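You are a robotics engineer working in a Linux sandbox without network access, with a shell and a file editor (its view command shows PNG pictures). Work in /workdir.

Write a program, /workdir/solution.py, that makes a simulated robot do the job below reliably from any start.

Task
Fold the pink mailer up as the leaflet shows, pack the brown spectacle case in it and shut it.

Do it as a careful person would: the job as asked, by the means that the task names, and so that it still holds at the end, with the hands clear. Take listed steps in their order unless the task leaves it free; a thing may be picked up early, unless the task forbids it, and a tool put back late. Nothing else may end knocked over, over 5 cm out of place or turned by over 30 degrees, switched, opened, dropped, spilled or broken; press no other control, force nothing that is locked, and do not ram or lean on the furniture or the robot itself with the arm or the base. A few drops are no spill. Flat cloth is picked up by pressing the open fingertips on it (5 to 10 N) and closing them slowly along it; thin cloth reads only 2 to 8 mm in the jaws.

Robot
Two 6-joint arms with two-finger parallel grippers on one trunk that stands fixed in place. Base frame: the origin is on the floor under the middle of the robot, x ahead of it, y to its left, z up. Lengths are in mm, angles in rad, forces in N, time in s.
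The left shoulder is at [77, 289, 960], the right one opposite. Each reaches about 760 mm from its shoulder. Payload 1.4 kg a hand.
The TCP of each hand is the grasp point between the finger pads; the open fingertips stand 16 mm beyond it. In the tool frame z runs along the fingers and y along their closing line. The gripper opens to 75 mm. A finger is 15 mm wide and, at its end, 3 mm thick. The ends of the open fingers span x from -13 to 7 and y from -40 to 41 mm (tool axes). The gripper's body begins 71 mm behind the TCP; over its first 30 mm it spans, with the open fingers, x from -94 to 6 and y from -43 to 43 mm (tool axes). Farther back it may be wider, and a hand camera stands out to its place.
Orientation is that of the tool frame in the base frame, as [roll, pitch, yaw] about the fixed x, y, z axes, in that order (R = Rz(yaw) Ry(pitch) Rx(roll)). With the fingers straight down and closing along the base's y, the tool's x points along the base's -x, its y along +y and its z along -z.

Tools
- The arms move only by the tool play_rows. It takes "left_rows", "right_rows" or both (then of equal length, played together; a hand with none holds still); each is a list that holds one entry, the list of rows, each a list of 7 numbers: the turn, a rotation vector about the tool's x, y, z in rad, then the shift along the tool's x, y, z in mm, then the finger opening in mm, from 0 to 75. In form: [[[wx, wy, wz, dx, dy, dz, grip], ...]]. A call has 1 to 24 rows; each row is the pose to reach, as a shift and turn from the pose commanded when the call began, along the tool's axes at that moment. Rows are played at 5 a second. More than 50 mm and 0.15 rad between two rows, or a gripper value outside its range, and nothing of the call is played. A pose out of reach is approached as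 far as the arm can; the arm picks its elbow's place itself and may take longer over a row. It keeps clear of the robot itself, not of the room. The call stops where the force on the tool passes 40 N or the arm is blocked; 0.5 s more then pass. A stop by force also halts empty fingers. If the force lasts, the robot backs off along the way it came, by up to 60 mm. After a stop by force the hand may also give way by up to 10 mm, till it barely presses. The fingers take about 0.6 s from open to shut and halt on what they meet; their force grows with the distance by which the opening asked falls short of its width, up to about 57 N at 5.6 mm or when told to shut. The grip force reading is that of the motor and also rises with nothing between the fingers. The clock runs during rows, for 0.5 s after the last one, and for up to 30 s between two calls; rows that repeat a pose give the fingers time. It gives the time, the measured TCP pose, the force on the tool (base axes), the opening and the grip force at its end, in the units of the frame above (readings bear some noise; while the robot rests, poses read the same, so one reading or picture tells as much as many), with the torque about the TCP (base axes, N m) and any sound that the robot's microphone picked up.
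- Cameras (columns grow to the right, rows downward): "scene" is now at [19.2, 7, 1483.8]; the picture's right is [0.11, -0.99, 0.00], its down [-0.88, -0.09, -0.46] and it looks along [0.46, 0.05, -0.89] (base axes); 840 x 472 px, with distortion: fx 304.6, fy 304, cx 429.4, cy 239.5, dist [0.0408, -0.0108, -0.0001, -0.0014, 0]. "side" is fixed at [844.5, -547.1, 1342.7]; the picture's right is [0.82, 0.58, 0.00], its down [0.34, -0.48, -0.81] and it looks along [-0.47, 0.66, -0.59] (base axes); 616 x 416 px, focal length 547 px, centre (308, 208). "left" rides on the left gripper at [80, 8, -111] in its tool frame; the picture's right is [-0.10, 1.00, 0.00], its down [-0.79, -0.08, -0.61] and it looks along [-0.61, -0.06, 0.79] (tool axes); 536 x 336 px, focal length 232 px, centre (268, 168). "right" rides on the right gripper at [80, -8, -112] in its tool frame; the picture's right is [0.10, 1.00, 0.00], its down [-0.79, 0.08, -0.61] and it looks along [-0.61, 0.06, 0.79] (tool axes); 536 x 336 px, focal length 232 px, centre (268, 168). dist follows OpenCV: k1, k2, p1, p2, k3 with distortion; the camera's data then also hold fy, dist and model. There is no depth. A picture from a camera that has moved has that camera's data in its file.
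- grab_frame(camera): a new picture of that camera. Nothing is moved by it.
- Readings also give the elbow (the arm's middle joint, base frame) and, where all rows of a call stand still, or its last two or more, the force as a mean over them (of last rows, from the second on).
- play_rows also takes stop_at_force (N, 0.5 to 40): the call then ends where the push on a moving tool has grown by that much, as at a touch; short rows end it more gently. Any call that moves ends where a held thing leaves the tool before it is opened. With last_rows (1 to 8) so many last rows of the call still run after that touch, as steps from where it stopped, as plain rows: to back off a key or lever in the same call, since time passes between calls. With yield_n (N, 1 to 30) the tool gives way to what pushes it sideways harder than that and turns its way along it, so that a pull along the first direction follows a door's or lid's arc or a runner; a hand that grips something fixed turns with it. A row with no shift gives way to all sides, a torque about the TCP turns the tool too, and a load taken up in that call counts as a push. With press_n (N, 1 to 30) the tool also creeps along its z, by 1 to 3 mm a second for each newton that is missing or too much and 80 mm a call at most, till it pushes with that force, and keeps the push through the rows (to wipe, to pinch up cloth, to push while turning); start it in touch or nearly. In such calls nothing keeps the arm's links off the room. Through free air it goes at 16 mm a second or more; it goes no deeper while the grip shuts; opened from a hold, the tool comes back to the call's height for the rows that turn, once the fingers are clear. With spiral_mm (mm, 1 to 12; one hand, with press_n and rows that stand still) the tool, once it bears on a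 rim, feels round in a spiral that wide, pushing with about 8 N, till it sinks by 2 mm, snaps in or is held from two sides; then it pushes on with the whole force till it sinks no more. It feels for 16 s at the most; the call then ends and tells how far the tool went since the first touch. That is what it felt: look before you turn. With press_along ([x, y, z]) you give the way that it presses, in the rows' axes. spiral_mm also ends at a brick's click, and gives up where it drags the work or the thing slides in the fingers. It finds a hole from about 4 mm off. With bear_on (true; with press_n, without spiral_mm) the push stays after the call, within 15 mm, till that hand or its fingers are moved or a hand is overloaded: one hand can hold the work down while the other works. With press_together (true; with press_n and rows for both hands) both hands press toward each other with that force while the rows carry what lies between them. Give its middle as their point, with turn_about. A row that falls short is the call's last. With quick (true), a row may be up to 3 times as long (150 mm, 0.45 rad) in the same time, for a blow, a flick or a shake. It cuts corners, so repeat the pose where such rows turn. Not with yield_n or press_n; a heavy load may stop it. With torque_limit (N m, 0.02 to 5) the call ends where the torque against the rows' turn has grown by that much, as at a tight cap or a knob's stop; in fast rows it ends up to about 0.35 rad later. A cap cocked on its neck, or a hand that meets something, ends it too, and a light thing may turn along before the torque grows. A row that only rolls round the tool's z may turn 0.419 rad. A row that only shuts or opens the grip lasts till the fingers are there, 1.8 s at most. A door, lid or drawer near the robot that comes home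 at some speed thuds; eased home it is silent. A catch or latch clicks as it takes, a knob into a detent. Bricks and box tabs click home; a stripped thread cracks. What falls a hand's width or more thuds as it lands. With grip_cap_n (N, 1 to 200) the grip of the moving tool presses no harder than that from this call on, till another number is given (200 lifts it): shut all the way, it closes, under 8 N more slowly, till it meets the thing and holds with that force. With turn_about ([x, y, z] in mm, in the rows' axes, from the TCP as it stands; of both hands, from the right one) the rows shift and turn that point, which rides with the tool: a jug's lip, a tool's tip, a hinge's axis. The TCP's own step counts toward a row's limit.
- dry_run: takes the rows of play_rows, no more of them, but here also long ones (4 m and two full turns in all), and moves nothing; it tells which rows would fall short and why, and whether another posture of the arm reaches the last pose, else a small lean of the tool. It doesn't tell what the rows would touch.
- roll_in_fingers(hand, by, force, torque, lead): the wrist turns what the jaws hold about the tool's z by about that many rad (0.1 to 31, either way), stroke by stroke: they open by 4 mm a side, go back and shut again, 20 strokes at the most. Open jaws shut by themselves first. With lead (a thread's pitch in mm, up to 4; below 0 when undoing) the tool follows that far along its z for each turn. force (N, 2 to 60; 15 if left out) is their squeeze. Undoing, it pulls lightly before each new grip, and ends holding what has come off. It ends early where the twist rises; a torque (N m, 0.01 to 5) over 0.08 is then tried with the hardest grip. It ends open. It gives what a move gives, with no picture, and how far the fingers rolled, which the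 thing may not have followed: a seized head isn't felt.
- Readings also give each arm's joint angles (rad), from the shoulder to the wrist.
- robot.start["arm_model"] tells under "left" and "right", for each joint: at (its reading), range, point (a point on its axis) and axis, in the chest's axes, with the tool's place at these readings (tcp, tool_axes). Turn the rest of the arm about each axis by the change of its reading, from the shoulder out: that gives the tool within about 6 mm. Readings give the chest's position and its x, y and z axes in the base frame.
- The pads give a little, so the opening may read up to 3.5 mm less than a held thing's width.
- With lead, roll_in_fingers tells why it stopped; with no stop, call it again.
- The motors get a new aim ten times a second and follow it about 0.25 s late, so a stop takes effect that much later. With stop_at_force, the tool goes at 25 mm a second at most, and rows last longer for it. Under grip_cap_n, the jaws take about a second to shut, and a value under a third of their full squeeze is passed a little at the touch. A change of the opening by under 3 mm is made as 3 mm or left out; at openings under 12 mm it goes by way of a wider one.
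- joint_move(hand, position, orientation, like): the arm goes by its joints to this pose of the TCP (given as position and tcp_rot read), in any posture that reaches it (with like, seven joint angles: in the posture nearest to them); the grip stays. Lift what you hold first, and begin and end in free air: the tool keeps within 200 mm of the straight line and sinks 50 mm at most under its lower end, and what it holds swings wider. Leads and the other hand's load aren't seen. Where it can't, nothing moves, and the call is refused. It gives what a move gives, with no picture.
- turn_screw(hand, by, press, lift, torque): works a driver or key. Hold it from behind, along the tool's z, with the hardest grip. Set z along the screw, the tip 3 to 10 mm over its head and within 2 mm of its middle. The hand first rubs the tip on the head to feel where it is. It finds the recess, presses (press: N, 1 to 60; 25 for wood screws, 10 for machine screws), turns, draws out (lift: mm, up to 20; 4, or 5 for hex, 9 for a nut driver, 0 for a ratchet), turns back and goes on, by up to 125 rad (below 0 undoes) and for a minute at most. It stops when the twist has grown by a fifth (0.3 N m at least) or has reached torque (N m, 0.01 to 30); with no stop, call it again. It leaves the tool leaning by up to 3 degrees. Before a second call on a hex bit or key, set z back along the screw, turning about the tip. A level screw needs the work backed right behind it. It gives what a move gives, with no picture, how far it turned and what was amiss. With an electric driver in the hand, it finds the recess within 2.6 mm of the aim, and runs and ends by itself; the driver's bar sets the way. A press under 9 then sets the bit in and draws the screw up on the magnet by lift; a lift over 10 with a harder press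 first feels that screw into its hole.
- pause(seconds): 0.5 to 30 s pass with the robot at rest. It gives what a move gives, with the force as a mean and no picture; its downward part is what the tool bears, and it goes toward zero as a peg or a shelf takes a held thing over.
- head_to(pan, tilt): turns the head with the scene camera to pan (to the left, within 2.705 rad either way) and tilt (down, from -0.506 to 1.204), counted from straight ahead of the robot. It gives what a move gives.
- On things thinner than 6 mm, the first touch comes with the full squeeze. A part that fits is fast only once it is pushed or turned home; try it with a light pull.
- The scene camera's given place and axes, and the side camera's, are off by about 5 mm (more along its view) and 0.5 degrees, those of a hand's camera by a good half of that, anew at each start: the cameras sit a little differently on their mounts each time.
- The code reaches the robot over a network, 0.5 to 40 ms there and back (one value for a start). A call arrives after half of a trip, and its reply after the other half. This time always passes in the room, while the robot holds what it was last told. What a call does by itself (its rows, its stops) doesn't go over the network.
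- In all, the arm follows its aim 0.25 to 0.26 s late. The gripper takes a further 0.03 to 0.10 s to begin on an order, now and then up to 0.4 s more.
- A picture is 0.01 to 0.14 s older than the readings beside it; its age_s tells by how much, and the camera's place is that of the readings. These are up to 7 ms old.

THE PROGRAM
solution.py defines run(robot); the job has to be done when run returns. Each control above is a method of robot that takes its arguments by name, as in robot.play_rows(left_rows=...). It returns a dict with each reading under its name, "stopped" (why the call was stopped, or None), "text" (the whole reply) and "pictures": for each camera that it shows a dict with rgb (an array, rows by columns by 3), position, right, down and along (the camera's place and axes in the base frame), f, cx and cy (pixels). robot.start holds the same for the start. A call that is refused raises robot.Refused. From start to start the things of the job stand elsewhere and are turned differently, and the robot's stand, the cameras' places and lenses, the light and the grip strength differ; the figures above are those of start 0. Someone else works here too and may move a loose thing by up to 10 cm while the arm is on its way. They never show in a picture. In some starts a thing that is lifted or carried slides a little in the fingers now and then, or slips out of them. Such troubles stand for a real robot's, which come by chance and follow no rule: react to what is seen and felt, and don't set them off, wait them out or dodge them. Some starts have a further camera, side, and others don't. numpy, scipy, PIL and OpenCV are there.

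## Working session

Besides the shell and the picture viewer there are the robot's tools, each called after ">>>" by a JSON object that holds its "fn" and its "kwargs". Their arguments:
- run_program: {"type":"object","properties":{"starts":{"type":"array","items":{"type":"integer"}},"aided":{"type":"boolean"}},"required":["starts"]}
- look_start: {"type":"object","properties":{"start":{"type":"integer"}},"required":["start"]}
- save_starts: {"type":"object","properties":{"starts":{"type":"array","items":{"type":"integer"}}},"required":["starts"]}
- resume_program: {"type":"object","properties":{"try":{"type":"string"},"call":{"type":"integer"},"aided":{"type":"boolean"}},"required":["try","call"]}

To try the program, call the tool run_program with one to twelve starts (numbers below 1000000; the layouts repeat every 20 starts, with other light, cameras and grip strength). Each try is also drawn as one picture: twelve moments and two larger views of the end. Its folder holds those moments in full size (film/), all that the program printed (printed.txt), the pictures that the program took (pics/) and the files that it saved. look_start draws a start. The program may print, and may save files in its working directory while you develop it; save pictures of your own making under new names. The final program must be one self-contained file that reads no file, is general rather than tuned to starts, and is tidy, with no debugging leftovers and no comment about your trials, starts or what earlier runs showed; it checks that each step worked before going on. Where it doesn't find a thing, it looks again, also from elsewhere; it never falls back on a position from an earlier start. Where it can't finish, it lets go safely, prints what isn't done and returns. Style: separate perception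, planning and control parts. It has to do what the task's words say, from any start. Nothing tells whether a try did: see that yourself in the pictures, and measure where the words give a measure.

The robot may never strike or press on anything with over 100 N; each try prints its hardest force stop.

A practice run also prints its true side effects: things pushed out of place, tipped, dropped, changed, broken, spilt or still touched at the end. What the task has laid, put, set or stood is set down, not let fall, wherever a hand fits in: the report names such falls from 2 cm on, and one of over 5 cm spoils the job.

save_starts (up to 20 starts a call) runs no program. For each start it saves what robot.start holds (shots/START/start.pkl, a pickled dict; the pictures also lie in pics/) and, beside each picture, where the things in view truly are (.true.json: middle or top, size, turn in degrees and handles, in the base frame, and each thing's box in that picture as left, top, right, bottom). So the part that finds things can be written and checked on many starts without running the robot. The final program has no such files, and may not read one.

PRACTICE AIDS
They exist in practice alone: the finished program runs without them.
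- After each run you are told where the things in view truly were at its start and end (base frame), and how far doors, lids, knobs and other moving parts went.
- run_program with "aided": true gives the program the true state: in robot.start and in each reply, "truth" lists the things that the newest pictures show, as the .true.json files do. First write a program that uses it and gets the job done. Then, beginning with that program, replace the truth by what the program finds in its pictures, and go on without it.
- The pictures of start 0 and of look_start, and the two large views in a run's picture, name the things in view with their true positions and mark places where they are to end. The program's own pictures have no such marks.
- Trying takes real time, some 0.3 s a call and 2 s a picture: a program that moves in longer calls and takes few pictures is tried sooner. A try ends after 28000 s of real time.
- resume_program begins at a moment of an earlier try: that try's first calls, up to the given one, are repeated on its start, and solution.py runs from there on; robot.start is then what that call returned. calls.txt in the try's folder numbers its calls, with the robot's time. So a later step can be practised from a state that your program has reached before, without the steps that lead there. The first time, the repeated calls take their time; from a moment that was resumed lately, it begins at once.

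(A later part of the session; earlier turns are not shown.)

>>> {"fn": "run_program", "kwargs": {"starts": [2072,1013,63,65,67,68,70,71,75,77], "aided": true}}

```text
start 2072: the program ran to its end; ended at 1189 s after 685 calls; force stops 0; side effects: none; picture: runs/139_start2072/film.png
truly, at the start (base frame, mm): pink mailer middle [407.0, 110.0, 741.0], turned -17.0 degrees; brown spectacle case middle [624.0, -93.0, 756.0], turned -149.0 degrees; pink mailer inside top [408.0, 114.0, 743.0], turned -17.0 degrees; pink mailer left back ear middle [317.0, 222.0, 741.0], turned to 0.0 degrees (shut 90.0, open 0.0); pink mailer left outer wall middle [289.0, 147.0, 741.0], turned to -0.0 degrees (shut 90.0, open 0.0); pink mailer back wall middle [431.0, 188.0, 741.0], turned to -0.0 degrees (shut 90.0, open 0.0); pink mailer left wall top middle [261.0, 155.0, 741.0], turned to 0.0 degrees (shut 90.0, open 0.0); pink mailer left lid wing middle [355.0, 298.0, 741.0], turned to 0.0 degrees (shut 90.0, open 0.0); pink mailer left inner wall middle [234.0, 164.0, 741.0], turned to 0.0 degrees (shut 90.0, open 0.0); pink mailer lid middle [455.0, 265.0, 741.0], turned to -0.0 degrees (shut 90.0, open 0.0); pink mailer left front ear middle [269.0, 68.0, 741.0], turned to -0.0 degrees (shut 90.0, open 0.0); pink mailer front wall middle [383.0, 32.0, 741.0], turned to 0.0 degrees (shut 90.0, open 0.0); pink mailer tuck flap middle [478.0, 338.0, 741.0], turned to -0.0 degrees (shut 90.0, open 0.0); pink mailer right back ear middle [545.0, 152.0, 741.0], turned to 0.0 degrees (shut 90.0, open 0.0); pink mailer right lid wing middle [556.0, 235.0, 741.0], turned to 0.0 degrees (shut 90.0, open 0.0); pink mailer right outer wall middle [526.0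, 73.0, 741.0], turned to -0.0 degrees (shut 90.0, open 0.0)
truly, at the end (base frame, mm): pink mailer middle [417.0, 21.0, 741.0], turned -86.0 degrees; brown spectacle case middle [421.0, 20.0, 759.0], turned -85.0 degrees; pink mailer inside top [421.0, 21.0, 743.0], turned -86.0 degrees; pink mailer left wall top middle [411.0, 116.0, 793.0], turned to 89.5 degrees (shut 90.0, open 0.0); pink mailer left front ear middle [379.0, 114.0, 766.0], turned to 89.5 degrees (shut 90.0, open 0.0); pink mailer left outer wall middle [411.0, 119.0, 767.0], turned to 89.4 degrees (shut 90.0, open 0.0); pink mailer left inner wall middle [412.0, 112.0, 768.0], turned to 89.7 degrees (shut 90.0, open 0.0); pink mailer left lid wing middle [412.0, 106.0, 772.0], turned to 96.5 degrees (shut 90.0, open 0.0); pink mailer left back ear middle [443.0, 118.0, 765.0], turned to 89.5 degrees (shut 90.0, open 0.0); pink mailer right wall top middle [424.0, -74.0, 793.0], turned to 84.0 degrees (shut 90.0, open 0.0); pink mailer right front ear middle [391.0, -76.0, 766.0], turned to 89.5 degrees (shut 90.0, open 0.0); pink mailer right outer wall middle [424.0, -77.0, 767.0], turned to 89.5 degrees (shut 90.0, open 0.0); pink mailer right inner wall middle [423.0, -71.0, 768.0], turned to 96.0 degrees (shut 90.0, open 0.0); pink mailer right lid wing middle [423.0, -63.0, 772.0], turned to 98.5 degrees (shut 90.0, open 0.0); leaflet middle [654.0, 377.0, 873.0], turned -37.0 degrees; pink mailer right back ear middle [455.0, -72.0, 765.0], turned to 89.5 degrees (shut 90.0, open 0.0)
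truly, parts that move: pink mailer left back ear turns from 90 (shut) to 0 (open) degrees: 0 at the start, -19.3 to 157.3 on the way, 89.5 at the end; pink mailer left outer wall turns from 90 (shut) to 0 (open) degrees: -0 at the start, -2.8 to 90.5 on the way, 89.4 at the end; pink mailer back wall turns from 90 (shut) to 0 (open) degrees: -0 at the start, -0.2 to 143.4 on the way, 91.3 at the end; pink mailer left wall top turns from 90 (shut) to 0 (open) degrees: 0 at the start, -0.1 to 99.1 on the way, 89.5 at the end; pink mailer left lid wing turns from 90 (shut) to 0 (open) degrees: 0 at the start, 0 to 172 on the way, 96.5 at the end; pink mailer left inner wall turns from 90 (shut) to 0 (open) degrees: 0 at the start, 0 to 107.6 on the way, 89.7 at the end; pink mailer lid turns from 90 (shut) to 0 (open) degrees: -0 at the start, -3.2 to 91.1 on the way, 91.1 at the end; pink mailer left front ear turns from 90 (shut) to 0 (open) degrees: -0 at the start, -74.9 to 171.7 on the way, 89.5 at the end

start 1013: the program ran to its end; ended at 1184 s after 687 calls; force stops 0; side effects: none; picture: runs/139_start1013/film.png
truly, at the start (base frame, mm): pink mailer middle [273.0, 143.0, 741.0], turned -55.0 degrees; brown spectacle case middle [574.0, -26.0, 756.0], turned -160.0 degrees; pink mailer inside top [276.0, 145.0, 743.0], turned -55.0 degrees; pink mailer back wall middle [340.0, 190.0, 741.0], turned to -0.0 degrees (shut 90.0, open 0.0); pink mailer left back ear middle [269.0, 287.0, 741.0], turned to 0.0 degrees (shut 90.0, open 0.0); pink mailer lid middle [405.0, 237.0, 741.0], turned to -0.0 degrees (shut 90.0, open 0.0); pink mailer left lid wing middle [345.0, 324.0, 741.0], turned to 0.0 degrees (shut 90.0, open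 0.0); pink mailer left outer wall middle [201.0, 244.0, 741.0], turned to -0.0 degrees (shut 90.0, open 0.0); pink mailer left wall top middle [184.0, 267.0, 741.0], turned to 0.0 degrees (shut 90.0, open 0.0); pink mailer tuck flap middle [468.0, 281.0, 741.0], turned to -0.0 degrees (shut 90.0, open 0.0); pink mailer right back ear middle [408.0, 92.0, 741.0], turned to 0.0 degrees (shut 90.0, open 0.0); pink mailer right lid wing middle [468.0, 152.0, 741.0], turned to 0.0 degrees (shut 90.0, open 0.0); pink mailer left inner wall middle [168.0, 290.0, 741.0], turned to 0.0 degrees (shut 90.0, open 0.0); pink mailer front wall middle [206.0, 95.0, 741.0], turned to 0.0 degrees (shut 90.0, open 0.0); pink mailer right outer wall middle [345.0, 42.0, 741.0], turned to -0.0 degrees (shut 90.0, open 0.0); pink mailer left front ear middle [138.0, 193.0, 741.0], turned to -0.0 degrees (shut 90.0, open 0.0)
truly, at the end (base frame, mm): pink mailer middle [390.0, -14.0, 741.0], turned -88.0 degrees; brown spectacle case middle [399.0, -17.0, 759.0], turned -88.0 degrees; pink mailer inside top [394.0, -14.0, 743.0], turned -88.0 degrees; pink mailer left wall top middle [386.0, 81.0, 793.0], turned to 89.5 degrees (shut 90.0, open 0.0); pink mailer right wall top middle [393.0, -109.0, 793.0], turned to 82.4 degrees (shut 90.0, open 0.0); pink mailer right front ear middle [361.0, -111.0, 766.0], turned to 89.5 degrees (shut 90.0, open 0.0); pink mailer left front ear middle [354.0, 80.0, 766.0], turned to 89.5 degrees (shut 90.0, open 0.0); leaflet middle [607.0, 365.0, 873.0], turned -53.0 degrees; pink mailer left outer wall middle [386.0, 84.0, 767.0], turned to 89.4 degrees (shut 90.0, open 0.0); pink mailer right outer wall middle [394.0, -113.0, 767.0], turned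 to 89.5 degrees (shut 90.0, open 0.0); pink mailer left inner wall middle [386.0, 77.0, 768.0], turned to 89.7 degrees (shut 90.0, open 0.0); pink mailer right inner wall middle [393.0, -106.0, 768.0], turned to 97.5 degrees (shut 90.0, open 0.0); pink mailer left lid wing middle [386.0, 70.0, 772.0], turned to 97.3 degrees (shut 90.0, open 0.0); pink mailer right lid wing middle [393.0, -99.0, 772.0], turned to 98.0 degrees (shut 90.0, open 0.0); pink mailer left back ear middle [417.0, 82.0, 765.0], turned to 89.5 degrees (shut 90.0, open 0.0); pink mailer right back ear middle [425.0, -108.0, 765.0], turned to 89.5 degrees (shut 90.0, open 0.0)
truly, parts that move: pink mailer back wall turns from 90 (shut) to 0 (open) degrees: -0 at the start, -0.2 to 145.1 on the way, 91.3 at the end; pink mailer left back ear turns from 90 (shut) to 0 (open) degrees: 0 at the start, -23.5 to 154.5 on the way, 89.5 at the end; pink mailer lid turns from 90 (shut) to 0 (open) degrees: -0 at the start, -4.6 to 91.1 on the way, 91.1 at the end; pink mailer left lid wing turns from 90 (shut) to 0 (open) degrees: 0 at the start, -0.2 to 172 on the way, 97.3 at the end; pink mailer left outer wall turns from 90 (shut) to 0 (open) degrees: -0 at the start, -7.6 to 90.5 on the way, 89.4 at the end; pink mailer left wall top turns from 90 (shut) to 0 (open) degrees: 0 at the start, -1.2 to 98.7 on the way, 89.5 at the end; pink mailer tuck flap turns from 90 (shut) to 0 (open) degrees: -0 at the start, -0 to 123.6 on the way, 88.4 at the end; pink mailer right back ear turns from 90 (shut) to 0 (open) degrees: 0 at the start, -8.4 to 152.3 on the way, 89.5 at the end

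start 63: the program ran to its end; ended at 1204 s after 699 calls; force stops 0; side effects: none; picture: runs/139_start63/film.png
truly, at the start (base frame, mm): pink mailer middle [282.0, 92.0, 741.0], turned -40.0 degrees; brown spectacle case middle [563.0, -42.0, 756.0], turned -128.0 degrees; pink mailer inside top [285.0, 96.0, 743.0], turned -40.0 degrees; pink mailer lid middle [387.0, 217.0, 741.0], turned to -0.0 degrees (shut 90.0, open 0.0); pink mailer back wall middle [335.0, 155.0, 741.0], turned to -0.0 degrees (shut 90.0, open 0.0); pink mailer left lid wing middle [307.0, 286.0, 741.0], turned to 0.0 degrees (shut 90.0, open 0.0); pink mailer left back ear middle [243.0, 231.0, 741.0], turned to 0.0 degrees (shut 90.0, open 0.0); pink mailer tuck flap middle [436.0, 275.0, 741.0], turned to -0.0 degrees (shut 90.0, open 0.0); pink mailer right lid wing middle [468.0, 150.0, 741.0], turned to 0.0 degrees (shut 90.0, open 0.0); pink mailer left outer wall middle [187.0, 172.0, 741.0], turned to -0.0 degrees (shut 90.0, open 0.0); pink mailer right back ear middle [426.0, 77.0, 741.0], turned to 0.0 degrees (shut 90.0, open 0.0); pink mailer left wall top middle [165.0, 191.0, 741.0], turned to 0.0 degrees (shut 90.0, open 0.0); pink mailer left inner wall middle [143.0, 209.0, 741.0], turned to 0.0 degrees (shut 90.0, open 0.0); pink mailer right outer wall middle [377.0, 13.0, 741.0], turned to -0.0 degrees (shut 90.0, open 0.0); pink mailer front wall middle [230.0, 30.0, 741.0], turned to 0.0 degrees (shut 90.0, open 0.0); pink mailer right wall top middle [399.0, -6.0, 741.0], turned to 0.0 degrees (shut 90.0, open 0.0)
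truly, at the end (base frame, mm): pink mailer middle [415.0, -11.0, 741.0], turned -91.0 degrees; brown spectacle case middle [422.0, -14.0, 759.0], turned -90.0 degrees; pink mailer inside top [419.0, -12.0, 743.0], turned -91.0 degrees; pink mailer left wall top middle [416.0, 84.0, 793.0], turned to 87.0 degrees (shut 90.0, open 0.0); pink mailer right wall top middle [414.0, -107.0, 793.0], turned to 82.0 degrees (shut 90.0, open 0.0); pink mailer left front ear middle [384.0, 84.0, 766.0], turned to 89.5 degrees (shut 90.0, open 0.0); pink mailer right front ear middle [382.0, -106.0, 766.0], turned to 89.5 degrees (shut 90.0, open 0.0); pink mailer left outer wall middle [416.0, 87.0, 767.0], turned to 89.4 degrees (shut 90.0, open 0.0); leaflet middle [626.0, 327.0, 873.0], turned -38.0 degrees; pink mailer right outer wall middle [414.0, -110.0, 767.0], turned to 89.5 degrees (shut 90.0, open 0.0); pink mailer left inner wall middle [416.0, 80.0, 768.0], turned to 92.2 degrees (shut 90.0, open 0.0); pink mailer left lid wing middle [416.0, 73.0, 772.0], turned to 98.3 degrees (shut 90.0, open 0.0); pink mailer right inner wall middle [414.0, -103.0, 768.0], turned to 97.2 degrees (shut 90.0, open 0.0); pink mailer right lid wing middle [414.0, -96.0, 772.0], turned to 98.8 degrees (shut 90.0, open 0.0); pink mailer left back ear middle [447.0, 83.0, 765.0], turned to 89.5 degrees (shut 90.0, open 0.0); pink mailer right back ear middle [445.0, -107.0, 765.0], turned to 89.5 degrees (shut 90.0, open 0.0)
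truly, parts that move: pink mailer lid turns from 90 (shut) to 0 (open) degrees: -0 at the start, -4.4 to 91.1 on the way, 91.1 at the end; pink mailer back wall turns from 90 (shut) to 0 (open) degrees: -0 at the start, -0.2 to 144.1 on the way, 91.3 at the end; pink mailer left lid wing turns from 90 (shut) to 0 (open) degrees: 0 at the start, -1.4 to 172 on the way, 98.3 at the end; pink mailer left back ear turns from 90 (shut) to 0 (open) degrees: 0 at the start, -20.8 to 159.1 on the way, 89.5 at the end; pink mailer tuck flap turns from 90 (shut) to 0 (open) degrees: -0 at the start, -0 to 119.6 on the way, 88.4 at the end; pink mailer right lid wing turns from 90 (shut) to 0 (open) degrees: 0 at the start, 0 to 172 on the way, 98.8 at the end; pink mailer left outer wall turns from 90 (shut) to 0 (open) degrees: -0 at the start, -6.1 to 90.5 on the way, 89.4 at the end; pink mailer right back ear turns from 90 (shut) to 0 (open) degrees: 0 at the start, -7 to 156.3 on the way, 89.5 at the end

start 65: the program ran to its end; ended at 1172 s after 676 calls; force stops 0; side effects: none; picture: runs/139_start65/film.png
truly, at the start (base frame, mm): pink mailer middle [370.0, 111.0, 741.0], turned -59.0 degrees; brown spectacle case middle [672.0, -19.0, 756.0], turned -26.0 degrees; pink mailer inside top [374.0, 113.0, 743.0], turned -59.0 degrees; pink mailer left outer wall middle [307.0, 217.0, 741.0], turned to -0.0 degrees (shut 90.0, open 0.0); pink mailer left back ear middle [379.0, 255.0, 741.0], turned to 0.0 degrees (shut 90.0, open 0.0); pink mailer left wall top middle [292.0, 242.0, 741.0], turned to 0.0 degrees (shut 90.0, open 0.0); pink mailer back wall middle [441.0, 152.0, 741.0], turned to -0.0 degrees (shut 90.0, open 0.0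); pink mailer left inner wall middle [278.0, 266.0, 741.0], turned to 0.0 degrees (shut 90.0, open 0.0); pink mailer left front ear middle [240.0, 172.0, 741.0], turned to -0.0 degrees (shut 90.0, open 0.0); pink mailer front wall middle [300.0, 69.0, 741.0], turned to 0.0 degrees (shut 90.0, open 0.0); pink mailer left lid wing middle [458.0, 285.0, 741.0], turned to 0.0 degrees (shut 90.0, open 0.0); pink mailer lid middle [510.0, 193.0, 741.0], turned to -0.0 degrees (shut 90.0, open 0.0); pink mailer right outer wall middle [434.0, 4.0, 741.0], turned to -0.0 degrees (shut 90.0, open 0.0); pink mailer right back ear middle [501.0, 49.0, 741.0], turned to 0.0 degrees (shut 90.0, open 0.0); pink mailer right front ear middle [362.0, -34.0, 741.0], turned to -0.0 degrees (shut 90.0, open 0.0); pink mailer tuck flap middle [576.0, 232.0, 741.0], turned to -0.0 degrees (shut 90.0, open 0.0)
truly, at the end (base frame, mm): pink mailer middle [420.0, 46.0, 741.0], turned -83.0 degrees; brown spectacle case middle [429.0, 50.0, 759.0], turned 97.0 degrees; pink mailer inside top [424.0, 46.0, 743.0], turned -83.0 degrees; pink mailer left wall top middle [409.0, 140.0, 793.0], turned to 87.5 degrees (shut 90.0, open 0.0); pink mailer left front ear middle [377.0, 136.0, 766.0], turned to 89.5 degrees (shut 90.0, open 0.0); pink mailer left outer wall middle [408.0, 144.0, 767.0], turned to 89.4 degrees (shut 90.0, open 0.0); pink mailer left inner wall middle [409.0, 136.0, 768.0], turned to 91.7 degrees (shut 90.0, open 0.0); pink mailer left lid wing middle [410.0, 130.0, 772.0], turned to 97.5 degrees (shut 90.0, open 0.0); pink mailer left back ear middle [440.0, 144.0, 765.0], turned to 89.5 degrees (shut 90.0, open 0.0); pink mailer right front ear middle [400.0,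 -53.0, 766.0], turned to 89.5 degrees (shut 90.0, open 0.0); pink mailer right wall top middle [432.0, -49.0, 793.0], turned to 80.4 degrees (shut 90.0, open 0.0); pink mailer lid middle [421.0, 46.0, 790.0], turned to 91.1 degrees (shut 90.0, open 0.0); pink mailer front wall middle [364.0, 39.0, 767.0], turned to 89.1 degrees (shut 90.0, open 0.0); pink mailer tuck flap middle [367.0, 39.0, 766.0], turned to 88.4 degrees (shut 90.0, open 0.0); pink mailer right outer wall middle [432.0, -52.0, 767.0], turned to 89.5 degrees (shut 90.0, open 0.0); pink mailer right inner wall middle [431.0, -45.0, 769.0], turned to 98.7 degrees (shut 90.0, open 0.0)
truly, parts that move: pink mailer left outer wall turns from 90 (shut) to 0 (open) degrees: -0 at the start, -5.7 to 90.5 on the way, 89.4 at the end; pink mailer left back ear turns from 90 (shut) to 0 (open) degrees: 0 at the start, -17 to 160.1 on the way, 89.5 at the end; pink mailer left wall top turns from 90 (shut) to 0 (open) degrees: 0 at the start, -0.1 to 99.1 on the way, 87.5 at the end; pink mailer back wall turns from 90 (shut) to 0 (open) degrees: -0 at the start, -0.3 to 142.6 on the way, 91.3 at the end; pink mailer left inner wall turns from 90 (shut) to 0 (open) degrees: 0 at the start, -0.4 to 109 on the way, 91.7 at the end; pink mailer left front ear turns from 90 (shut) to 0 (open) degrees: -0 at the start, -75.1 to 172 on the way, 89.5 at the end; pink mailer front wall turns from 90 (shut) to 0 (open) degrees: 0 at the start, 0 to 160 on the way, 89.1 at the end; pink mailer left lid wing turns from 90 (shut) to 0 (open) degrees: 0 at the start, 0 to 172 on the way, 97.5 at the end

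start 67: the program ran to its end; ended at 1250 s after 707 calls; force stops 0; side effects: none; picture: runs/139_start67/film.png
truly, at the start (base frame, mm): pink mailer middle [417.0, -6.0, 741.0], turned -12.0 degrees; brown spectacle case middle [655.0, -174.0, 756.0], turned -77.0 degrees; pink mailer inside top [418.0, -2.0, 743.0], turned -12.0 degrees; pink mailer left back ear middle [317.0, 98.0, 741.0], turned to 0.0 degrees (shut 90.0, open 0.0); pink mailer left lid wing middle [348.0, 176.0, 741.0], turned to 0.0 degrees (shut 90.0, open 0.0); pink mailer front wall middle [400.0, -86.0, 741.0], turned to 0.0 degrees (shut 90.0, open 0.0); pink mailer left outer wall middle [296.0, 20.0, 741.0], turned to -0.0 degrees (shut 90.0, open 0.0); pink mailer left wall top middle [268.0, 26.0, 741.0], turned to 0.0 degrees (shut 90.0, open 0.0); pink mailer left inner wall middle [240.0, 32.0, 741.0], turned to 0.0 degrees (shut 90.0, open 0.0); pink mailer back wall middle [434.0, 75.0, 741.0], turned to -0.0 degrees (shut 90.0, open 0.0); pink mailer left front ear middle [284.0, -60.0, 741.0], turned to -0.0 degrees (shut 90.0, open 0.0); pink mailer lid middle [451.0, 153.0, 741.0], turned to -0.0 degrees (shut 90.0, open 0.0); pink mailer tuck flap middle [467.0, 228.0, 741.0], turned to -0.0 degrees (shut 90.0, open 0.0); pink mailer right front ear middle [518.0, -109.0, 741.0], turned to -0.0 degrees (shut 90.0, open 0.0); pink mailer right lid wing middle [554.0, 133.0, 741.0], turned to 0.0 degrees (shut 90.0, open 0.0); pink mailer right outer wall middle [539.0, -31.0, 741.0], turned to -0.0 degrees (shut 90.0, open 0.0)
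truly, at the end (base frame, mm): pink mailer middle [398.0, -4.0, 741.0], turned -89.0 degrees; brown spectacle case middle [407.0, -5.0, 759.0], turned -86.0 degrees; pink mailer inside top [402.0, -4.0, 743.0], turned -89.0 degrees; pink mailer left wall top middle [397.0, 91.0, 793.0], turned to 90.2 degrees (shut 90.0, open 0.0); pink mailer left front ear middle [364.0, 90.0, 766.0], turned to 89.5 degrees (shut 90.0, open 0.0); pink mailer right wall top middle [400.0, -99.0, 793.0], turned to 84.9 degrees (shut 90.0, open 0.0); pink mailer left outer wall middle [397.0, 94.0, 767.0], turned to 89.4 degrees (shut 90.0, open 0.0); pink mailer right front ear middle [367.0, -100.0, 766.0], turned to 89.5 degrees (shut 90.0, open 0.0); pink mailer left inner wall middle [397.0, 87.0, 767.0], turned to 89.0 degrees (shut 90.0, open 0.0); pink mailer left lid wing middle [396.0, 80.0, 772.0], turned to 97.7 degrees (shut 90.0, open 0.0); pink mailer right outer wall middle [400.0, -103.0, 767.0], turned to 89.5 degrees (shut 90.0, open 0.0); pink mailer left back ear middle [428.0, 91.0, 765.0], turned to 89.5 degrees (shut 90.0, open 0.0); pink mailer right inner wall middle [400.0, -96.0, 768.0], turned to 94.3 degrees (shut 90.0, open 0.0); pink mailer right lid wing middle [399.0, -89.0, 772.0], turned to 98.1 degrees (shut 90.0, open 0.0); pink mailer right back ear middle [431.0, -99.0, 765.0], turned to 89.5 degrees (shut 90.0, open 0.0); leaflet middle [663.0, 300.0, 873.0], turned -36.0 degrees
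truly, parts that move: pink mailer left back ear turns from 90 (shut) to 0 (open) degrees: 0 at the start, -20.8 to 156.9 on the way, 89.5 at the end; pink mailer left lid wing turns from 90 (shut) to 0 (open) degrees: 0 at the start, 0 to 172 on the way, 97.7 at the end; pink mailer front wall turns from 90 (shut) to 0 (open) degrees: 0 at the start, -0.1 to 160.5 on the way, 89.2 at the end; pink mailer left outer wall turns from 90 (shut) to 0 (open) degrees: -0 at the start, -7.7 to 90.5 on the way, 89.4 at the end; pink mailer left wall top turns from 90 (shut) to 0 (open) degrees: 0 at the start, -0.6 to 98.5 on the way, 90.2 at the end; pink mailer left inner wall turns from 90 (shut) to 0 (open) degrees: 0 at the start, 0 to 103.8 on the way, 89 at the end; pink mailer back wall turns from 90 (shut) to 0 (open) degrees: -0 at the start, -0.1 to 144.2 on the way, 91.3 at the end; pink mailer left front ear turns from 90 (shut) to 0 (open) degrees: -0 at the start, -76.9 to 168.4 on the way, 89.5 at the end

start 68: the program ran to its end; ended at 1254 s after 708 calls; force stops 0; side effects: none; picture: runs/139_start68/film.png
truly, at the start (base frame, mm): pink mailer middle [395.0, 85.0, 741.0], turned -23.0 degrees; brown spectacle case middle [653.0, 0.0, 756.0], turned 94.0 degrees; pink mailer inside top [396.0, 89.0, 743.0], turned -23.0 degrees; pink mailer left outer wall middle [280.0, 133.0, 741.0], turned to -0.0 degrees (shut 90.0, open 0.0); pink mailer left wall top middle [253.0, 144.0, 741.0], turned to 0.0 degrees (shut 90.0, open 0.0); pink mailer left back ear middle [315.0, 206.0, 741.0], turned to 0.0 degrees (shut 90.0, open 0.0); pink mailer left inner wall middle [227.0, 155.0, 741.0], turned to 0.0 degrees (shut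 90.0, open 0.0); pink mailer left front ear middle [253.0, 57.0, 741.0], turned to -0.0 degrees (shut 90.0, open 0.0); pink mailer back wall middle [426.0, 161.0, 741.0], turned to -0.0 degrees (shut 90.0, open 0.0); pink mailer left lid wing middle [360.0, 277.0, 741.0], turned to 0.0 degrees (shut 90.0, open 0.0); pink mailer front wall middle [363.0, 10.0, 741.0], turned to 0.0 degrees (shut 90.0, open 0.0); pink mailer lid middle [457.0, 235.0, 741.0], turned to -0.0 degrees (shut 90.0, open 0.0); pink mailer tuck flap middle [487.0, 306.0, 741.0], turned to -0.0 degrees (shut 90.0, open 0.0); pink mailer right back ear middle [536.0, 113.0, 741.0], turned to 0.0 degrees (shut 90.0, open 0.0); pink mailer right outer wall middle [509.0, 37.0, 741.0], turned to -0.0 degrees (shut 90.0, open 0.0); pink mailer right lid wing middle [555.0, 196.0, 741.0], turned to 0.0 degrees (shut 90.0, open 0.0)
truly, at the end (base frame, mm): pink mailer middle [389.0, 11.0, 741.0], turned -84.0 degrees; brown spectacle case middle [396.0, 8.0, 759.0], turned -83.0 degrees; pink mailer inside top [393.0, 11.0, 743.0], turned -84.0 degrees; pink mailer left wall top middle [379.0, 106.0, 793.0], turned to 90.2 degrees (shut 90.0, open 0.0); pink mailer left front ear middle [347.0, 102.0, 766.0], turned to 89.5 degrees (shut 90.0, open 0.0); pink mailer left outer wall middle [379.0, 109.0, 767.0], turned to 89.4 degrees (shut 90.0, open 0.0); pink mailer left inner wall middle [380.0, 102.0, 767.0], turned to 89.0 degrees (shut 90.0, open 0.0); pink mailer left lid wing middle [380.0, 95.0, 772.0], turned to 97.4 degrees (shut 90.0, open 0.0); pink mailer left back ear middle [410.0, 109.0, 765.0], turned to 89.5 degrees (shut 90.0, open 0.0); pink mailer right wall top middle [399.0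, -84.0, 793.0], turned to 86.6 degrees (shut 90.0, open 0.0); pink mailer right front ear middle [367.0, -87.0, 766.0], turned to 89.5 degrees (shut 90.0, open 0.0); pink mailer right outer wall middle [399.0, -87.0, 767.0], turned to 89.5 degrees (shut 90.0, open 0.0); pink mailer right inner wall middle [398.0, -80.0, 768.0], turned to 93.4 degrees (shut 90.0, open 0.0); pink mailer right lid wing middle [397.0, -73.0, 772.0], turned to 97.4 degrees (shut 90.0, open 0.0); pink mailer right back ear middle [430.0, -80.0, 765.0], turned to 89.5 degrees (shut 90.0, open 0.0); pink mailer lid middle [390.0, 11.0, 790.0], turned to 91.1 degrees (shut 90.0, open 0.0)
truly, parts that move: pink mailer left outer wall turns from 90 (shut) to 0 (open) degrees: -0 at the start, -4.6 to 90.5 on the way, 89.4 at the end; pink mailer left wall top turns from 90 (shut) to 0 (open) degrees: 0 at the start, -0.1 to 99.1 on the way, 90.2 at the end; pink mailer left back ear turns from 90 (shut) to 0 (open) degrees: 0 at the start, -19 to 157 on the way, 89.5 at the end; pink mailer left inner wall turns from 90 (shut) to 0 (open) degrees: 0 at the start, 0 to 104.1 on the way, 89 at the end; pink mailer left front ear turns from 90 (shut) to 0 (open) degrees: -0 at the start, -77.3 to 172 on the way, 89.5 at the end; pink mailer back wall turns from 90 (shut) to 0 (open) degrees: -0 at the start, -0.2 to 143.3 on the way, 91.3 at the end; pink mailer left lid wing turns from 90 (shut) to 0 (open) degrees: 0 at the start, 0 to 172 on the way, 97.4 at the end; pink mailer front wall turns from 90 (shut) to 0 (open) degrees: 0 at the start, -0.1 to 160.6 on the way, 89.2 at the end

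start 70: the program ran to its end; ended at 1231 s after 704 calls; force stops 0; side effects: none; picture: runs/139_start70/film.png
truly, at the start (base frame, mm): pink mailer middle [360.0, 81.0, 741.0], turned 3.0 degrees; brown spectacle case middle [575.0, -41.0, 756.0], turned -98.0 degrees; pink mailer inside top [360.0, 85.0, 743.0], turned 3.0 degrees; pink mailer back wall middle [356.0, 163.0, 741.0], turned to -0.0 degrees (shut 90.0, open 0.0); pink mailer lid middle [353.0, 243.0, 741.0], turned to -0.0 degrees (shut 90.0, open 0.0); pink mailer right back ear middle [476.0, 167.0, 741.0], turned to 0.0 degrees (shut 90.0, open 0.0); pink mailer left back ear middle [237.0, 156.0, 741.0], turned to 0.0 degrees (shut 90.0, open 0.0); pink mailer right lid wing middle [458.0, 250.0, 741.0], turned to 0.0 degrees (shut 90.0, open 0.0); pink mailer left lid wing middle [247.0, 240.0, 741.0], turned to 0.0 degrees (shut 90.0, open 0.0); pink mailer right outer wall middle [484.0, 87.0, 741.0], turned to -0.0 degrees (shut 90.0, open 0.0); pink mailer tuck flap middle [349.0, 320.0, 741.0], turned to -0.0 degrees (shut 90.0, open 0.0); pink mailer left outer wall middle [236.0, 75.0, 741.0], turned to -0.0 degrees (shut 90.0, open 0.0); pink mailer left front ear middle [244.0, -5.0, 741.0], turned to -0.0 degrees (shut 90.0, open 0.0); pink mailer front wall middle [364.0, -1.0, 741.0], turned to 0.0 degrees (shut 90.0, open 0.0); pink mailer right wall top middle [513.0, 88.0, 741.0], turned to 0.0 degrees (shut 90.0, open 0.0); pink mailer left wall top middle [207.0, 74.0, 741.0], turned to 0.0 degrees (shut 90.0, open 0.0)
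truly, at the end (base frame, mm): pink mailer middle [402.0, 8.0, 741.0], turned -91.0 degrees; brown spectacle case middle [407.0, 8.0, 759.0], turned -90.0 degrees; pink mailer inside top [406.0, 8.0, 743.0], turned -91.0 degrees; leaflet middle [549.0, 409.0, 873.0], turned -45.0 degrees; pink mailer right wall top middle [400.0, -87.0, 793.0], turned to 78.7 degrees (shut 90.0, open 0.0); pink mailer left wall top middle [405.0, 104.0, 793.0], turned to 89.9 degrees (shut 90.0, open 0.0); pink mailer left front ear middle [372.0, 104.0, 766.0], turned to 89.5 degrees (shut 90.0, open 0.0); pink mailer right front ear middle [368.0, -86.0, 766.0], turned to 89.5 degrees (shut 90.0, open 0.0); pink mailer right outer wall middle [400.0, -90.0, 767.0], turned to 89.6 degrees (shut 90.0, open 0.0); pink mailer left outer wall middle [405.0, 107.0, 767.0], turned to 89.4 degrees (shut 90.0, open 0.0); pink mailer right inner wall middle [400.0, -83.0, 769.0], turned to 100.4 degrees (shut 90.0, open 0.0); pink mailer left inner wall middle [405.0, 100.0, 767.0], turned to 89.3 degrees (shut 90.0, open 0.0); pink mailer right lid wing middle [400.0, -76.0, 772.0], turned to 98.1 degrees (shut 90.0, open 0.0); pink mailer left lid wing middle [404.0, 93.0, 772.0], turned to 97.4 degrees (shut 90.0, open 0.0); pink mailer right back ear middle [431.0, -87.0, 765.0], turned to 89.5 degrees (shut 90.0, open 0.0); pink mailer left back ear middle [436.0, 103.0, 765.0], turned to 89.5 degrees (shut 90.0, open 0.0)
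truly, parts that move: pink mailer back wall turns from 90 (shut) to 0 (open) degrees: -0 at the start, -0.1 to 143.8 on the way, 91.3 at the end; pink mailer lid turns from 90 (shut) to 0 (open) degrees: -0 at the start, -4.5 to 91.1 on the way, 91.1 at the end; pink mailer right back ear turns from 90 (shut) to 0 (open) degrees: 0 at the start, -6.7 to 153.7 on the way, 89.5 at the end; pink mailer left back ear turns from 90 (shut) to 0 (open) degrees: 0 at the start, -19.8 to 159.3 on the way, 89.5 at the end; pink mailer right lid wing turns from 90 (shut) to 0 (open) degrees: 0 at the start, 0 to 172 on the way, 98.1 at the end; pink mailer left lid wing turns from 90 (shut) to 0 (open) degrees: 0 at the start, 0 to 172 on the way, 97.4 at the end; pink mailer right outer wall turns from 90 (shut) to 0 (open) degrees: -0 at the start, -0.1 to 90.6 on the way, 89.6 at the end; pink mailer tuck flap turns from 90 (shut) to 0 (open) degrees: -0 at the start, -0 to 134.9 on the way, 88.4 at the end

start 71: the program ran to its end; ended at 1159 s after 674 calls; force stops 0; side effects: none; picture: runs/139_start71/film.png
truly, at the start (base frame, mm): pink mailer middle [357.0, 98.0, 741.0], turned -26.0 degrees; brown spectacle case middle [621.0, -10.0, 756.0], turned 158.0 degrees; pink mailer inside top [359.0, 102.0, 743.0], turned -26.0 degrees; pink mailer front wall middle [321.0, 25.0, 741.0], turned to 0.0 degrees (shut 90.0, open 0.0); pink mailer right front ear middle [428.0, -27.0, 741.0], turned to -0.0 degrees (shut 90.0, open 0.0); pink mailer left back ear middle [286.0, 223.0, 741.0], turned to 0.0 degrees (shut 90.0, open 0.0); pink mailer left lid wing middle [335.0, 292.0, 741.0], turned to 0.0 degrees (shut 90.0, open 0.0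); pink mailer back wall middle [393.0, 172.0, 741.0], turned to -0.0 degrees (shut 90.0, open 0.0); pink mailer left outer wall middle [246.0, 153.0, 741.0], turned to -0.0 degrees (shut 90.0, open 0.0); pink mailer lid middle [429.0, 244.0, 741.0], turned to -0.0 degrees (shut 90.0, open 0.0); pink mailer left wall top middle [220.0, 166.0, 741.0], turned to 0.0 degrees (shut 90.0, open 0.0); pink mailer right outer wall middle [468.0, 43.0, 741.0], turned to -0.0 degrees (shut 90.0, open 0.0); pink mailer left inner wall middle [195.0, 178.0, 741.0], turned to 0.0 degrees (shut 90.0, open 0.0); pink mailer left front ear middle [214.0, 79.0, 741.0], turned to -0.0 degrees (shut 90.0, open 0.0); pink mailer right wall top middle [494.0, 30.0, 741.0], turned to 0.0 degrees (shut 90.0, open 0.0); pink mailer right inner wall middle [519.0, 18.0, 741.0], turned to 0.0 degrees (shut 90.0, open 0.0)
truly, at the end (base frame, mm): pink mailer middle [416.0, 20.0, 741.0], turned -85.0 degrees; brown spectacle case middle [421.0, 17.0, 759.0], turned -84.0 degrees; pink mailer inside top [420.0, 21.0, 743.0], turned -85.0 degrees; pink mailer left wall top middle [407.0, 115.0, 793.0], turned to 88.2 degrees (shut 90.0, open 0.0); pink mailer left front ear middle [375.0, 112.0, 766.0], turned to 89.5 degrees (shut 90.0, open 0.0); pink mailer left outer wall middle [407.0, 118.0, 767.0], turned to 89.4 degrees (shut 90.0, open 0.0); pink mailer left inner wall middle [407.0, 111.0, 768.0], turned to 91.0 degrees (shut 90.0, open 0.0); pink mailer left lid wing middle [408.0, 104.0, 772.0], turned to 97.5 degrees (shut 90.0, open 0.0); pink mailer right wall top middle [425.0, -75.0, 793.0], turned to 82.8 degrees (shut 90.0, open 0.0); pink mailer right front ear middle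 [393.0, -77.0, 766.0], turned to 89.5 degrees (shut 90.0, open 0.0); pink mailer left back ear middle [438.0, 118.0, 765.0], turned to 89.5 degrees (shut 90.0, open 0.0); pink mailer right outer wall middle [425.0, -78.0, 767.0], turned to 89.5 degrees (shut 90.0, open 0.0); pink mailer right inner wall middle [424.0, -71.0, 768.0], turned to 97.2 degrees (shut 90.0, open 0.0); pink mailer right lid wing middle [423.0, -64.0, 772.0], turned to 97.9 degrees (shut 90.0, open 0.0); pink mailer right back ear middle [456.0, -72.0, 765.0], turned to 89.5 degrees (shut 90.0, open 0.0); leaflet middle [660.0, 351.0, 873.0], turned -42.0 degrees
truly, parts that move: pink mailer front wall turns from 90 (shut) to 0 (open) degrees: 0 at the start, 0 to 160.3 on the way, 89.1 at the end; pink mailer right front ear turns from 90 (shut) to 0 (open) degrees: -0 at the start, -75.9 to 148.7 on the way, 89.5 at the end; pink mailer left back ear turns from 90 (shut) to 0 (open) degrees: 0 at the start, -19.3 to 158.5 on the way, 89.5 at the end; pink mailer left lid wing turns from 90 (shut) to 0 (open) degrees: 0 at the start, 0 to 172 on the way, 97.5 at the end; pink mailer back wall turns from 90 (shut) to 0 (open) degrees: -0 at the start, -0.1 to 143.5 on the way, 91.3 at the end; pink mailer left outer wall turns from 90 (shut) to 0 (open) degrees: -0 at the start, -3.5 to 90.5 on the way, 89.4 at the end; pink mailer lid turns from 90 (shut) to 0 (open) degrees: -0 at the start, -4.4 to 91.1 on the way, 91.1 at the end; pink mailer left wall top turns from 90 (shut) to 0 (open) degrees: 0 at the start, -0.2 to 99.2 on the way, 88.2 at the end

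start 75: the program ran to its end; ended at 1153 s after 671 calls; force stops 0; side effects: none; picture: runs/139_start75/film.png
truly, at the start (base frame, mm): pink mailer middle [379.0, 56.0, 741.0], turned -73.0 degrees; brown spectacle case middle [670.0, -82.0, 756.0], turned 114.0 degrees; pink mailer inside top [382.0, 57.0, 743.0], turned -73.0 degrees; pink mailer left wall top middle [333.0, 202.0, 741.0], turned to 0.0 degrees (shut 90.0, open 0.0); pink mailer left outer wall middle [342.0, 175.0, 741.0], turned to -0.0 degrees (shut 90.0, open 0.0); pink mailer left inner wall middle [325.0, 229.0, 741.0], turned to 0.0 degrees (shut 90.0, open 0.0); pink mailer right front ear middle [337.0, -82.0, 741.0], turned to -0.0 degrees (shut 90.0, open 0.0); pink mailer left back ear middle [420.0, 194.0, 741.0], turned to 0.0 degrees (shut 90.0, open 0.0); pink mailer left front ear middle [266.0, 147.0, 741.0], turned to -0.0 degrees (shut 90.0, open 0.0); pink mailer right wall top middle [424.0, -90.0, 741.0], turned to 0.0 degrees (shut 90.0, open 0.0); pink mailer right outer wall middle [415.0, -62.0, 741.0], turned to -0.0 degrees (shut 90.0, open 0.0); pink mailer right inner wall middle [432.0, -117.0, 741.0], turned to 0.0 degrees (shut 90.0, open 0.0); pink mailer front wall middle [301.0, 32.0, 741.0], turned to 0.0 degrees (shut 90.0, open 0.0); pink mailer left lid wing middle [504.0, 205.0, 741.0], turned to 0.0 degrees (shut 90.0, open 0.0); pink mailer back wall middle [457.0, 80.0, 741.0], turned to -0.0 degrees (shut 90.0, open 0.0); pink mailer right back ear middle [491.0, -34.0, 741.0], turned to 0.0 degrees (shut 90.0, open 0.0)
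truly, at the end (base frame, mm): pink mailer middle [391.0, -2.0, 741.0], turned -88.0 degrees; brown spectacle case middle [399.0, -5.0, 759.0], turned -87.0 degrees; pink mailer inside top [395.0, -2.0, 743.0], turned -88.0 degrees; pink mailer left wall top middle [387.0, 93.0, 792.0], turned to 91.7 degrees (shut 90.0, open 0.0); pink mailer left front ear middle [355.0, 92.0, 766.0], turned to 89.5 degrees (shut 90.0, open 0.0); pink mailer right wall top middle [394.0, -97.0, 793.0], turned to 80.4 degrees (shut 90.0, open 0.0); pink mailer right front ear middle [362.0, -98.0, 766.0], turned to 89.5 degrees (shut 90.0, open 0.0); pink mailer left outer wall middle [387.0, 97.0, 767.0], turned to 89.5 degrees (shut 90.0, open 0.0); pink mailer left inner wall middle [387.0, 90.0, 767.0], turned to 87.5 degrees (shut 90.0, open 0.0); pink mailer left lid wing middle [387.0, 83.0, 772.0], turned to 97.1 degrees (shut 90.0, open 0.0); pink mailer right outer wall middle [394.0, -100.0, 767.0], turned to 89.6 degrees (shut 90.0, open 0.0); pink mailer right inner wall middle [394.0, -93.0, 769.0], turned to 99.5 degrees (shut 90.0, open 0.0); pink mailer left back ear middle [419.0, 94.0, 765.0], turned to 89.5 degrees (shut 90.0, open 0.0); pink mailer right lid wing middle [393.0, -86.0, 772.0], turned to 97.5 degrees (shut 90.0, open 0.0); pink mailer right back ear middle [425.0, -96.0, 765.0], turned to 89.5 degrees (shut 90.0, open 0.0); leaflet middle [632.0, 334.0, 873.0], turned -51.0 degrees
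truly, parts that move: pink mailer left wall top turns from 90 (shut) to 0 (open) degrees: 0 at the start, -0.1 to 106.3 on the way, 91.7 at the end; pink mailer left outer wall turns from 90 (shut) to 0 (open) degrees: -0 at the start, -5.9 to 90.5 on the way, 89.5 at the end; pink mailer left inner wall turns from 90 (shut) to 0 (open) degrees: 0 at the start, -2.8 to 103.1 on the way, 87.5 at the end; pink mailer right front ear turns from 90 (shut) to 0 (open) degrees: -0 at the start, -72.2 to 158.1 on the way, 89.5 at the end; pink mailer left back ear turns from 90 (shut) to 0 (open) degrees: 0 at the start, -19.4 to 155.6 on the way, 89.5 at the end; pink mailer left front ear turns from 90 (shut) to 0 (open) degrees: -0 at the start, -77.2 to 168.8 on the way, 89.5 at the end; pink mailer right wall top turns from 90 (shut) to 0 (open) degrees: 0 at the start, -0.1 to 98.6 on the way, 80.4 at the end; pink mailer right outer wall turns from 90 (shut) to 0 (open) degrees: -0 at the start, -0.1 to 90.5 on the way, 89.6 at the end

start 77: the program ran to its end; ended at 1147 s after 662 calls; force stops 0; side effects: none; picture: runs/139_start77/film.png
truly, at the start (base frame, mm): pink mailer middle [371.0, 5.0, 741.0], turned -69.0 degrees; brown spectacle case middle [553.0, -136.0, 756.0], turned 60.0 degrees; pink mailer inside top [375.0, 7.0, 743.0], turned -69.0 degrees; pink mailer left outer wall middle [327.0, 121.0, 741.0], turned to -0.0 degrees (shut 90.0, open 0.0); pink mailer left wall top middle [317.0, 148.0, 741.0], turned to 0.0 degrees (shut 90.0, open 0.0); pink mailer left front ear middle [253.0, 88.0, 741.0], turned to -0.0 degrees (shut 90.0, open 0.0); pink mailer left inner wall middle [306.0, 174.0, 741.0], turned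 to 0.0 degrees (shut 90.0, open 0.0); pink mailer left back ear middle [404.0, 146.0, 741.0], turned to 0.0 degrees (shut 90.0, open 0.0); pink mailer front wall middle [295.0, -24.0, 741.0], turned to 0.0 degrees (shut 90.0, open 0.0); pink mailer back wall middle [448.0, 35.0, 741.0], turned to -0.0 degrees (shut 90.0, open 0.0); pink mailer left lid wing middle [487.0, 162.0, 741.0], turned to 0.0 degrees (shut 90.0, open 0.0); pink mailer lid middle [523.0, 64.0, 741.0], turned to -0.0 degrees (shut 90.0, open 0.0); pink mailer right outer wall middle [416.0, -110.0, 741.0], turned to -0.0 degrees (shut 90.0, open 0.0); pink mailer right front ear middle [339.0, -135.0, 741.0], turned to -0.0 degrees (shut 90.0, open 0.0); pink mailer right back ear middle [489.0, -77.0, 741.0], turned to 0.0 degrees (shut 90.0, open 0.0); pink mailer right wall top middle [426.0, -137.0, 741.0], turned to 0.0 degrees (shut 90.0, open 0.0)
truly, at the end (base frame, mm): pink mailer middle [392.0, 14.0, 741.0], turned -84.0 degrees; brown spectacle case middle [399.0, 17.0, 759.0], turned 98.0 degrees; pink mailer inside top [396.0, 15.0, 743.0], turned -84.0 degrees; pink mailer left wall top middle [382.0, 109.0, 793.0], turned to 86.7 degrees (shut 90.0, open 0.0); pink mailer left front ear middle [350.0, 105.0, 766.0], turned to 89.5 degrees (shut 90.0, open 0.0); pink mailer right wall top middle [401.0, -81.0, 793.0], turned to 83.5 degrees (shut 90.0, open 0.0); pink mailer right front ear middle [369.0, -84.0, 766.0], turned to 89.5 degrees (shut 90.0, open 0.0); pink mailer left outer wall middle [381.0, 112.0, 767.0], turned to 89.5 degrees (shut 90.0, open 0.0); pink mailer left inner wall middle [382.0, 105.0, 768.0], turned to 92.5 degrees (shut 90.0, open 0.0); pink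 mailer right outer wall middle [402.0, -84.0, 767.0], turned to 89.5 degrees (shut 90.0, open 0.0); pink mailer left lid wing middle [382.0, 99.0, 772.0], turned to 96.5 degrees (shut 90.0, open 0.0); pink mailer right inner wall middle [401.0, -77.0, 768.0], turned to 95.7 degrees (shut 90.0, open 0.0); pink mailer left back ear middle [413.0, 112.0, 765.0], turned to 89.5 degrees (shut 90.0, open 0.0); pink mailer right lid wing middle [400.0, -70.0, 772.0], turned to 97.9 degrees (shut 90.0, open 0.0); pink mailer right back ear middle [433.0, -77.0, 765.0], turned to 89.5 degrees (shut 90.0, open 0.0); leaflet middle [637.0, 326.0, 873.0], turned -38.0 degrees
truly, parts that move: pink mailer left outer wall turns from 90 (shut) to 0 (open) degrees: -0 at the start, -7.2 to 90.5 on the way, 89.5 at the end; pink mailer left wall top turns from 90 (shut) to 0 (open) degrees: 0 at the start, -0.6 to 98.5 on the way, 86.7 at the end; pink mailer left front ear turns from 90 (shut) to 0 (open) degrees: -0 at the start, -73.9 to 171.6 on the way, 89.5 at the end; pink mailer left inner wall turns from 90 (shut) to 0 (open) degrees: 0 at the start, -0.1 to 108.3 on the way, 92.5 at the end; pink mailer left back ear turns from 90 (shut) to 0 (open) degrees: 0 at the start, -19.5 to 155.4 on the way, 89.5 at the end; pink mailer front wall turns from 90 (shut) to 0 (open) degrees: 0 at the start, 0 to 159.8 on the way, 89.1 at the end; pink mailer back wall turns from 90 (shut) to 0 (open) degrees: -0 at the start, -0.2 to 143.5 on the way, 91.4 at the end; pink mailer left lid wing turns from 90 (shut) to 0 (open) degrees: 0 at the start, 0 to 172 on the way, 96.5 at the end
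```

```bash
cd /workdir; ./odd 139 2>&1 | cut -c1-220 | head -80
```

```text
=== 139_start1013
 calibrated [8, 7] 1.02
1@63 277,150,-53 [0 1 0]
4@117 lift side flap left 1 426,-15,-70 [0 1 0] LI=14
6@151 lift side flap left 2 424,-10,-70 [0 0 0] LI=32
    packed [4 8 19] 1 seen [6 8 3]
=== 139_start2072
 calibrated [8, 5] 0.91
1@62 410,112,-17 [0 3 -1]
    packed [1 5 19] 3 seen [2 4 2]
=== 139_start63
 calibrated [7, 7] 0.71
1@63 275,100,-38 [0 2 0] ERR LI+10
 pack_case: the case isn't in the jaws
17@505 pack case 1 440,-18,-71 [0 0 0]
18@524 pack case 2 435,-20,-72 [-1 0 -5]
    packed [6 8 19] 2 seen [8 8 4]
 !! t923 ['the right forearm leant on something, up to 4 N']
19@536 centre case 1 435,-20,-72 [0 0 0]
    packed [1 8 19] 1 seen [4 8 2]
=== 139_start65
 calibrated [8, 7] 0.81
1@62 359,109,-59 [0 2 1]
 !! t865 ["right hand out of reach, : row 1 (row 1: the arm can't take that pose from this posture; short by 0.0 mm and 0.052
    packed [-12 7 19] 7 seen [-9 8 8]
 !! t882 ['the right forearm leant on something, up to 4 N']
 !! t888 ["right hand out of reach, : row 1 (row 1: the arm can't take that pose from this posture; short by 0.0 mm and 0.07 
17@513 centre case 1 430,61,-70 [0 -1 2]
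    packed [-3 9 19] 2 seen [-1 9 2]
=== 139_start67
 calibrated [8, 8] 0.85
1@70 411,3,-12 [0 0 -2]
4@124 lift side flap left 1 427,-21,-68 [0 -1 -1] LI=14
5@140 lift side flap left 2 426,-21,-68 [0 -1 -1] LI=25
    packed [7 6 19] 2 seen [8 6 2]
19@544 centre case 1 432,-14,-67 [0 0 1]
    packed [0 9 19] 4 seen [3 8 4]
=== 139_start68
 calibrated [8, 8] 0.86
1@74 391,89,-22 [0 1 0]
    packed [2 6 19] 1 seen [7 6 2]
24@645 fold tuck 1 388,13,-82 [4 0 -26] lid=46
25@670 fold tuck 2 388,15,-82 [0 -2 0] tuck=67
=== 139_start70
 calibrated [8, 7] 1.04
1@62 357,76,1 [0 2 -1]
 !! t926 ["right hand out of reach, : row 1 (row 1: the arm can't take that pose from this posture; short by 0.0 mm and 0.052
    packed [-5 9 19] 4 seen [-2 9 5]
20@552 centre case 1 394,0,-88 [-1 0 -4] vs[1 2 4]
    packed [-1 7 19] 2 seen [-1 9 1]
=== 139_start71
 calibrated [8, 8] 0.79
1@63 357,89,-28 [0 2 -1]
    packed [2 6 19] 2 seen [5 5 2]
=== 139_start75
 calibrated [8, 8] 0.98
1@73 380,63,-70 [0 1 2]
    packed [2 6 19] 2 seen [2 6 2]
=== 139_start77
 calibrated [8, 8] 0.9
1@61 372,-6,-71 [0 0 1]
3@96 lift side flap left 1 420,-18,-70 [0 0 0] LI=14
4@112 lift side flap left 2 420,-17,-70 [0 -1 0] LI=26
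    packed [-2 6 19] 1 seen [0 5 1]
```

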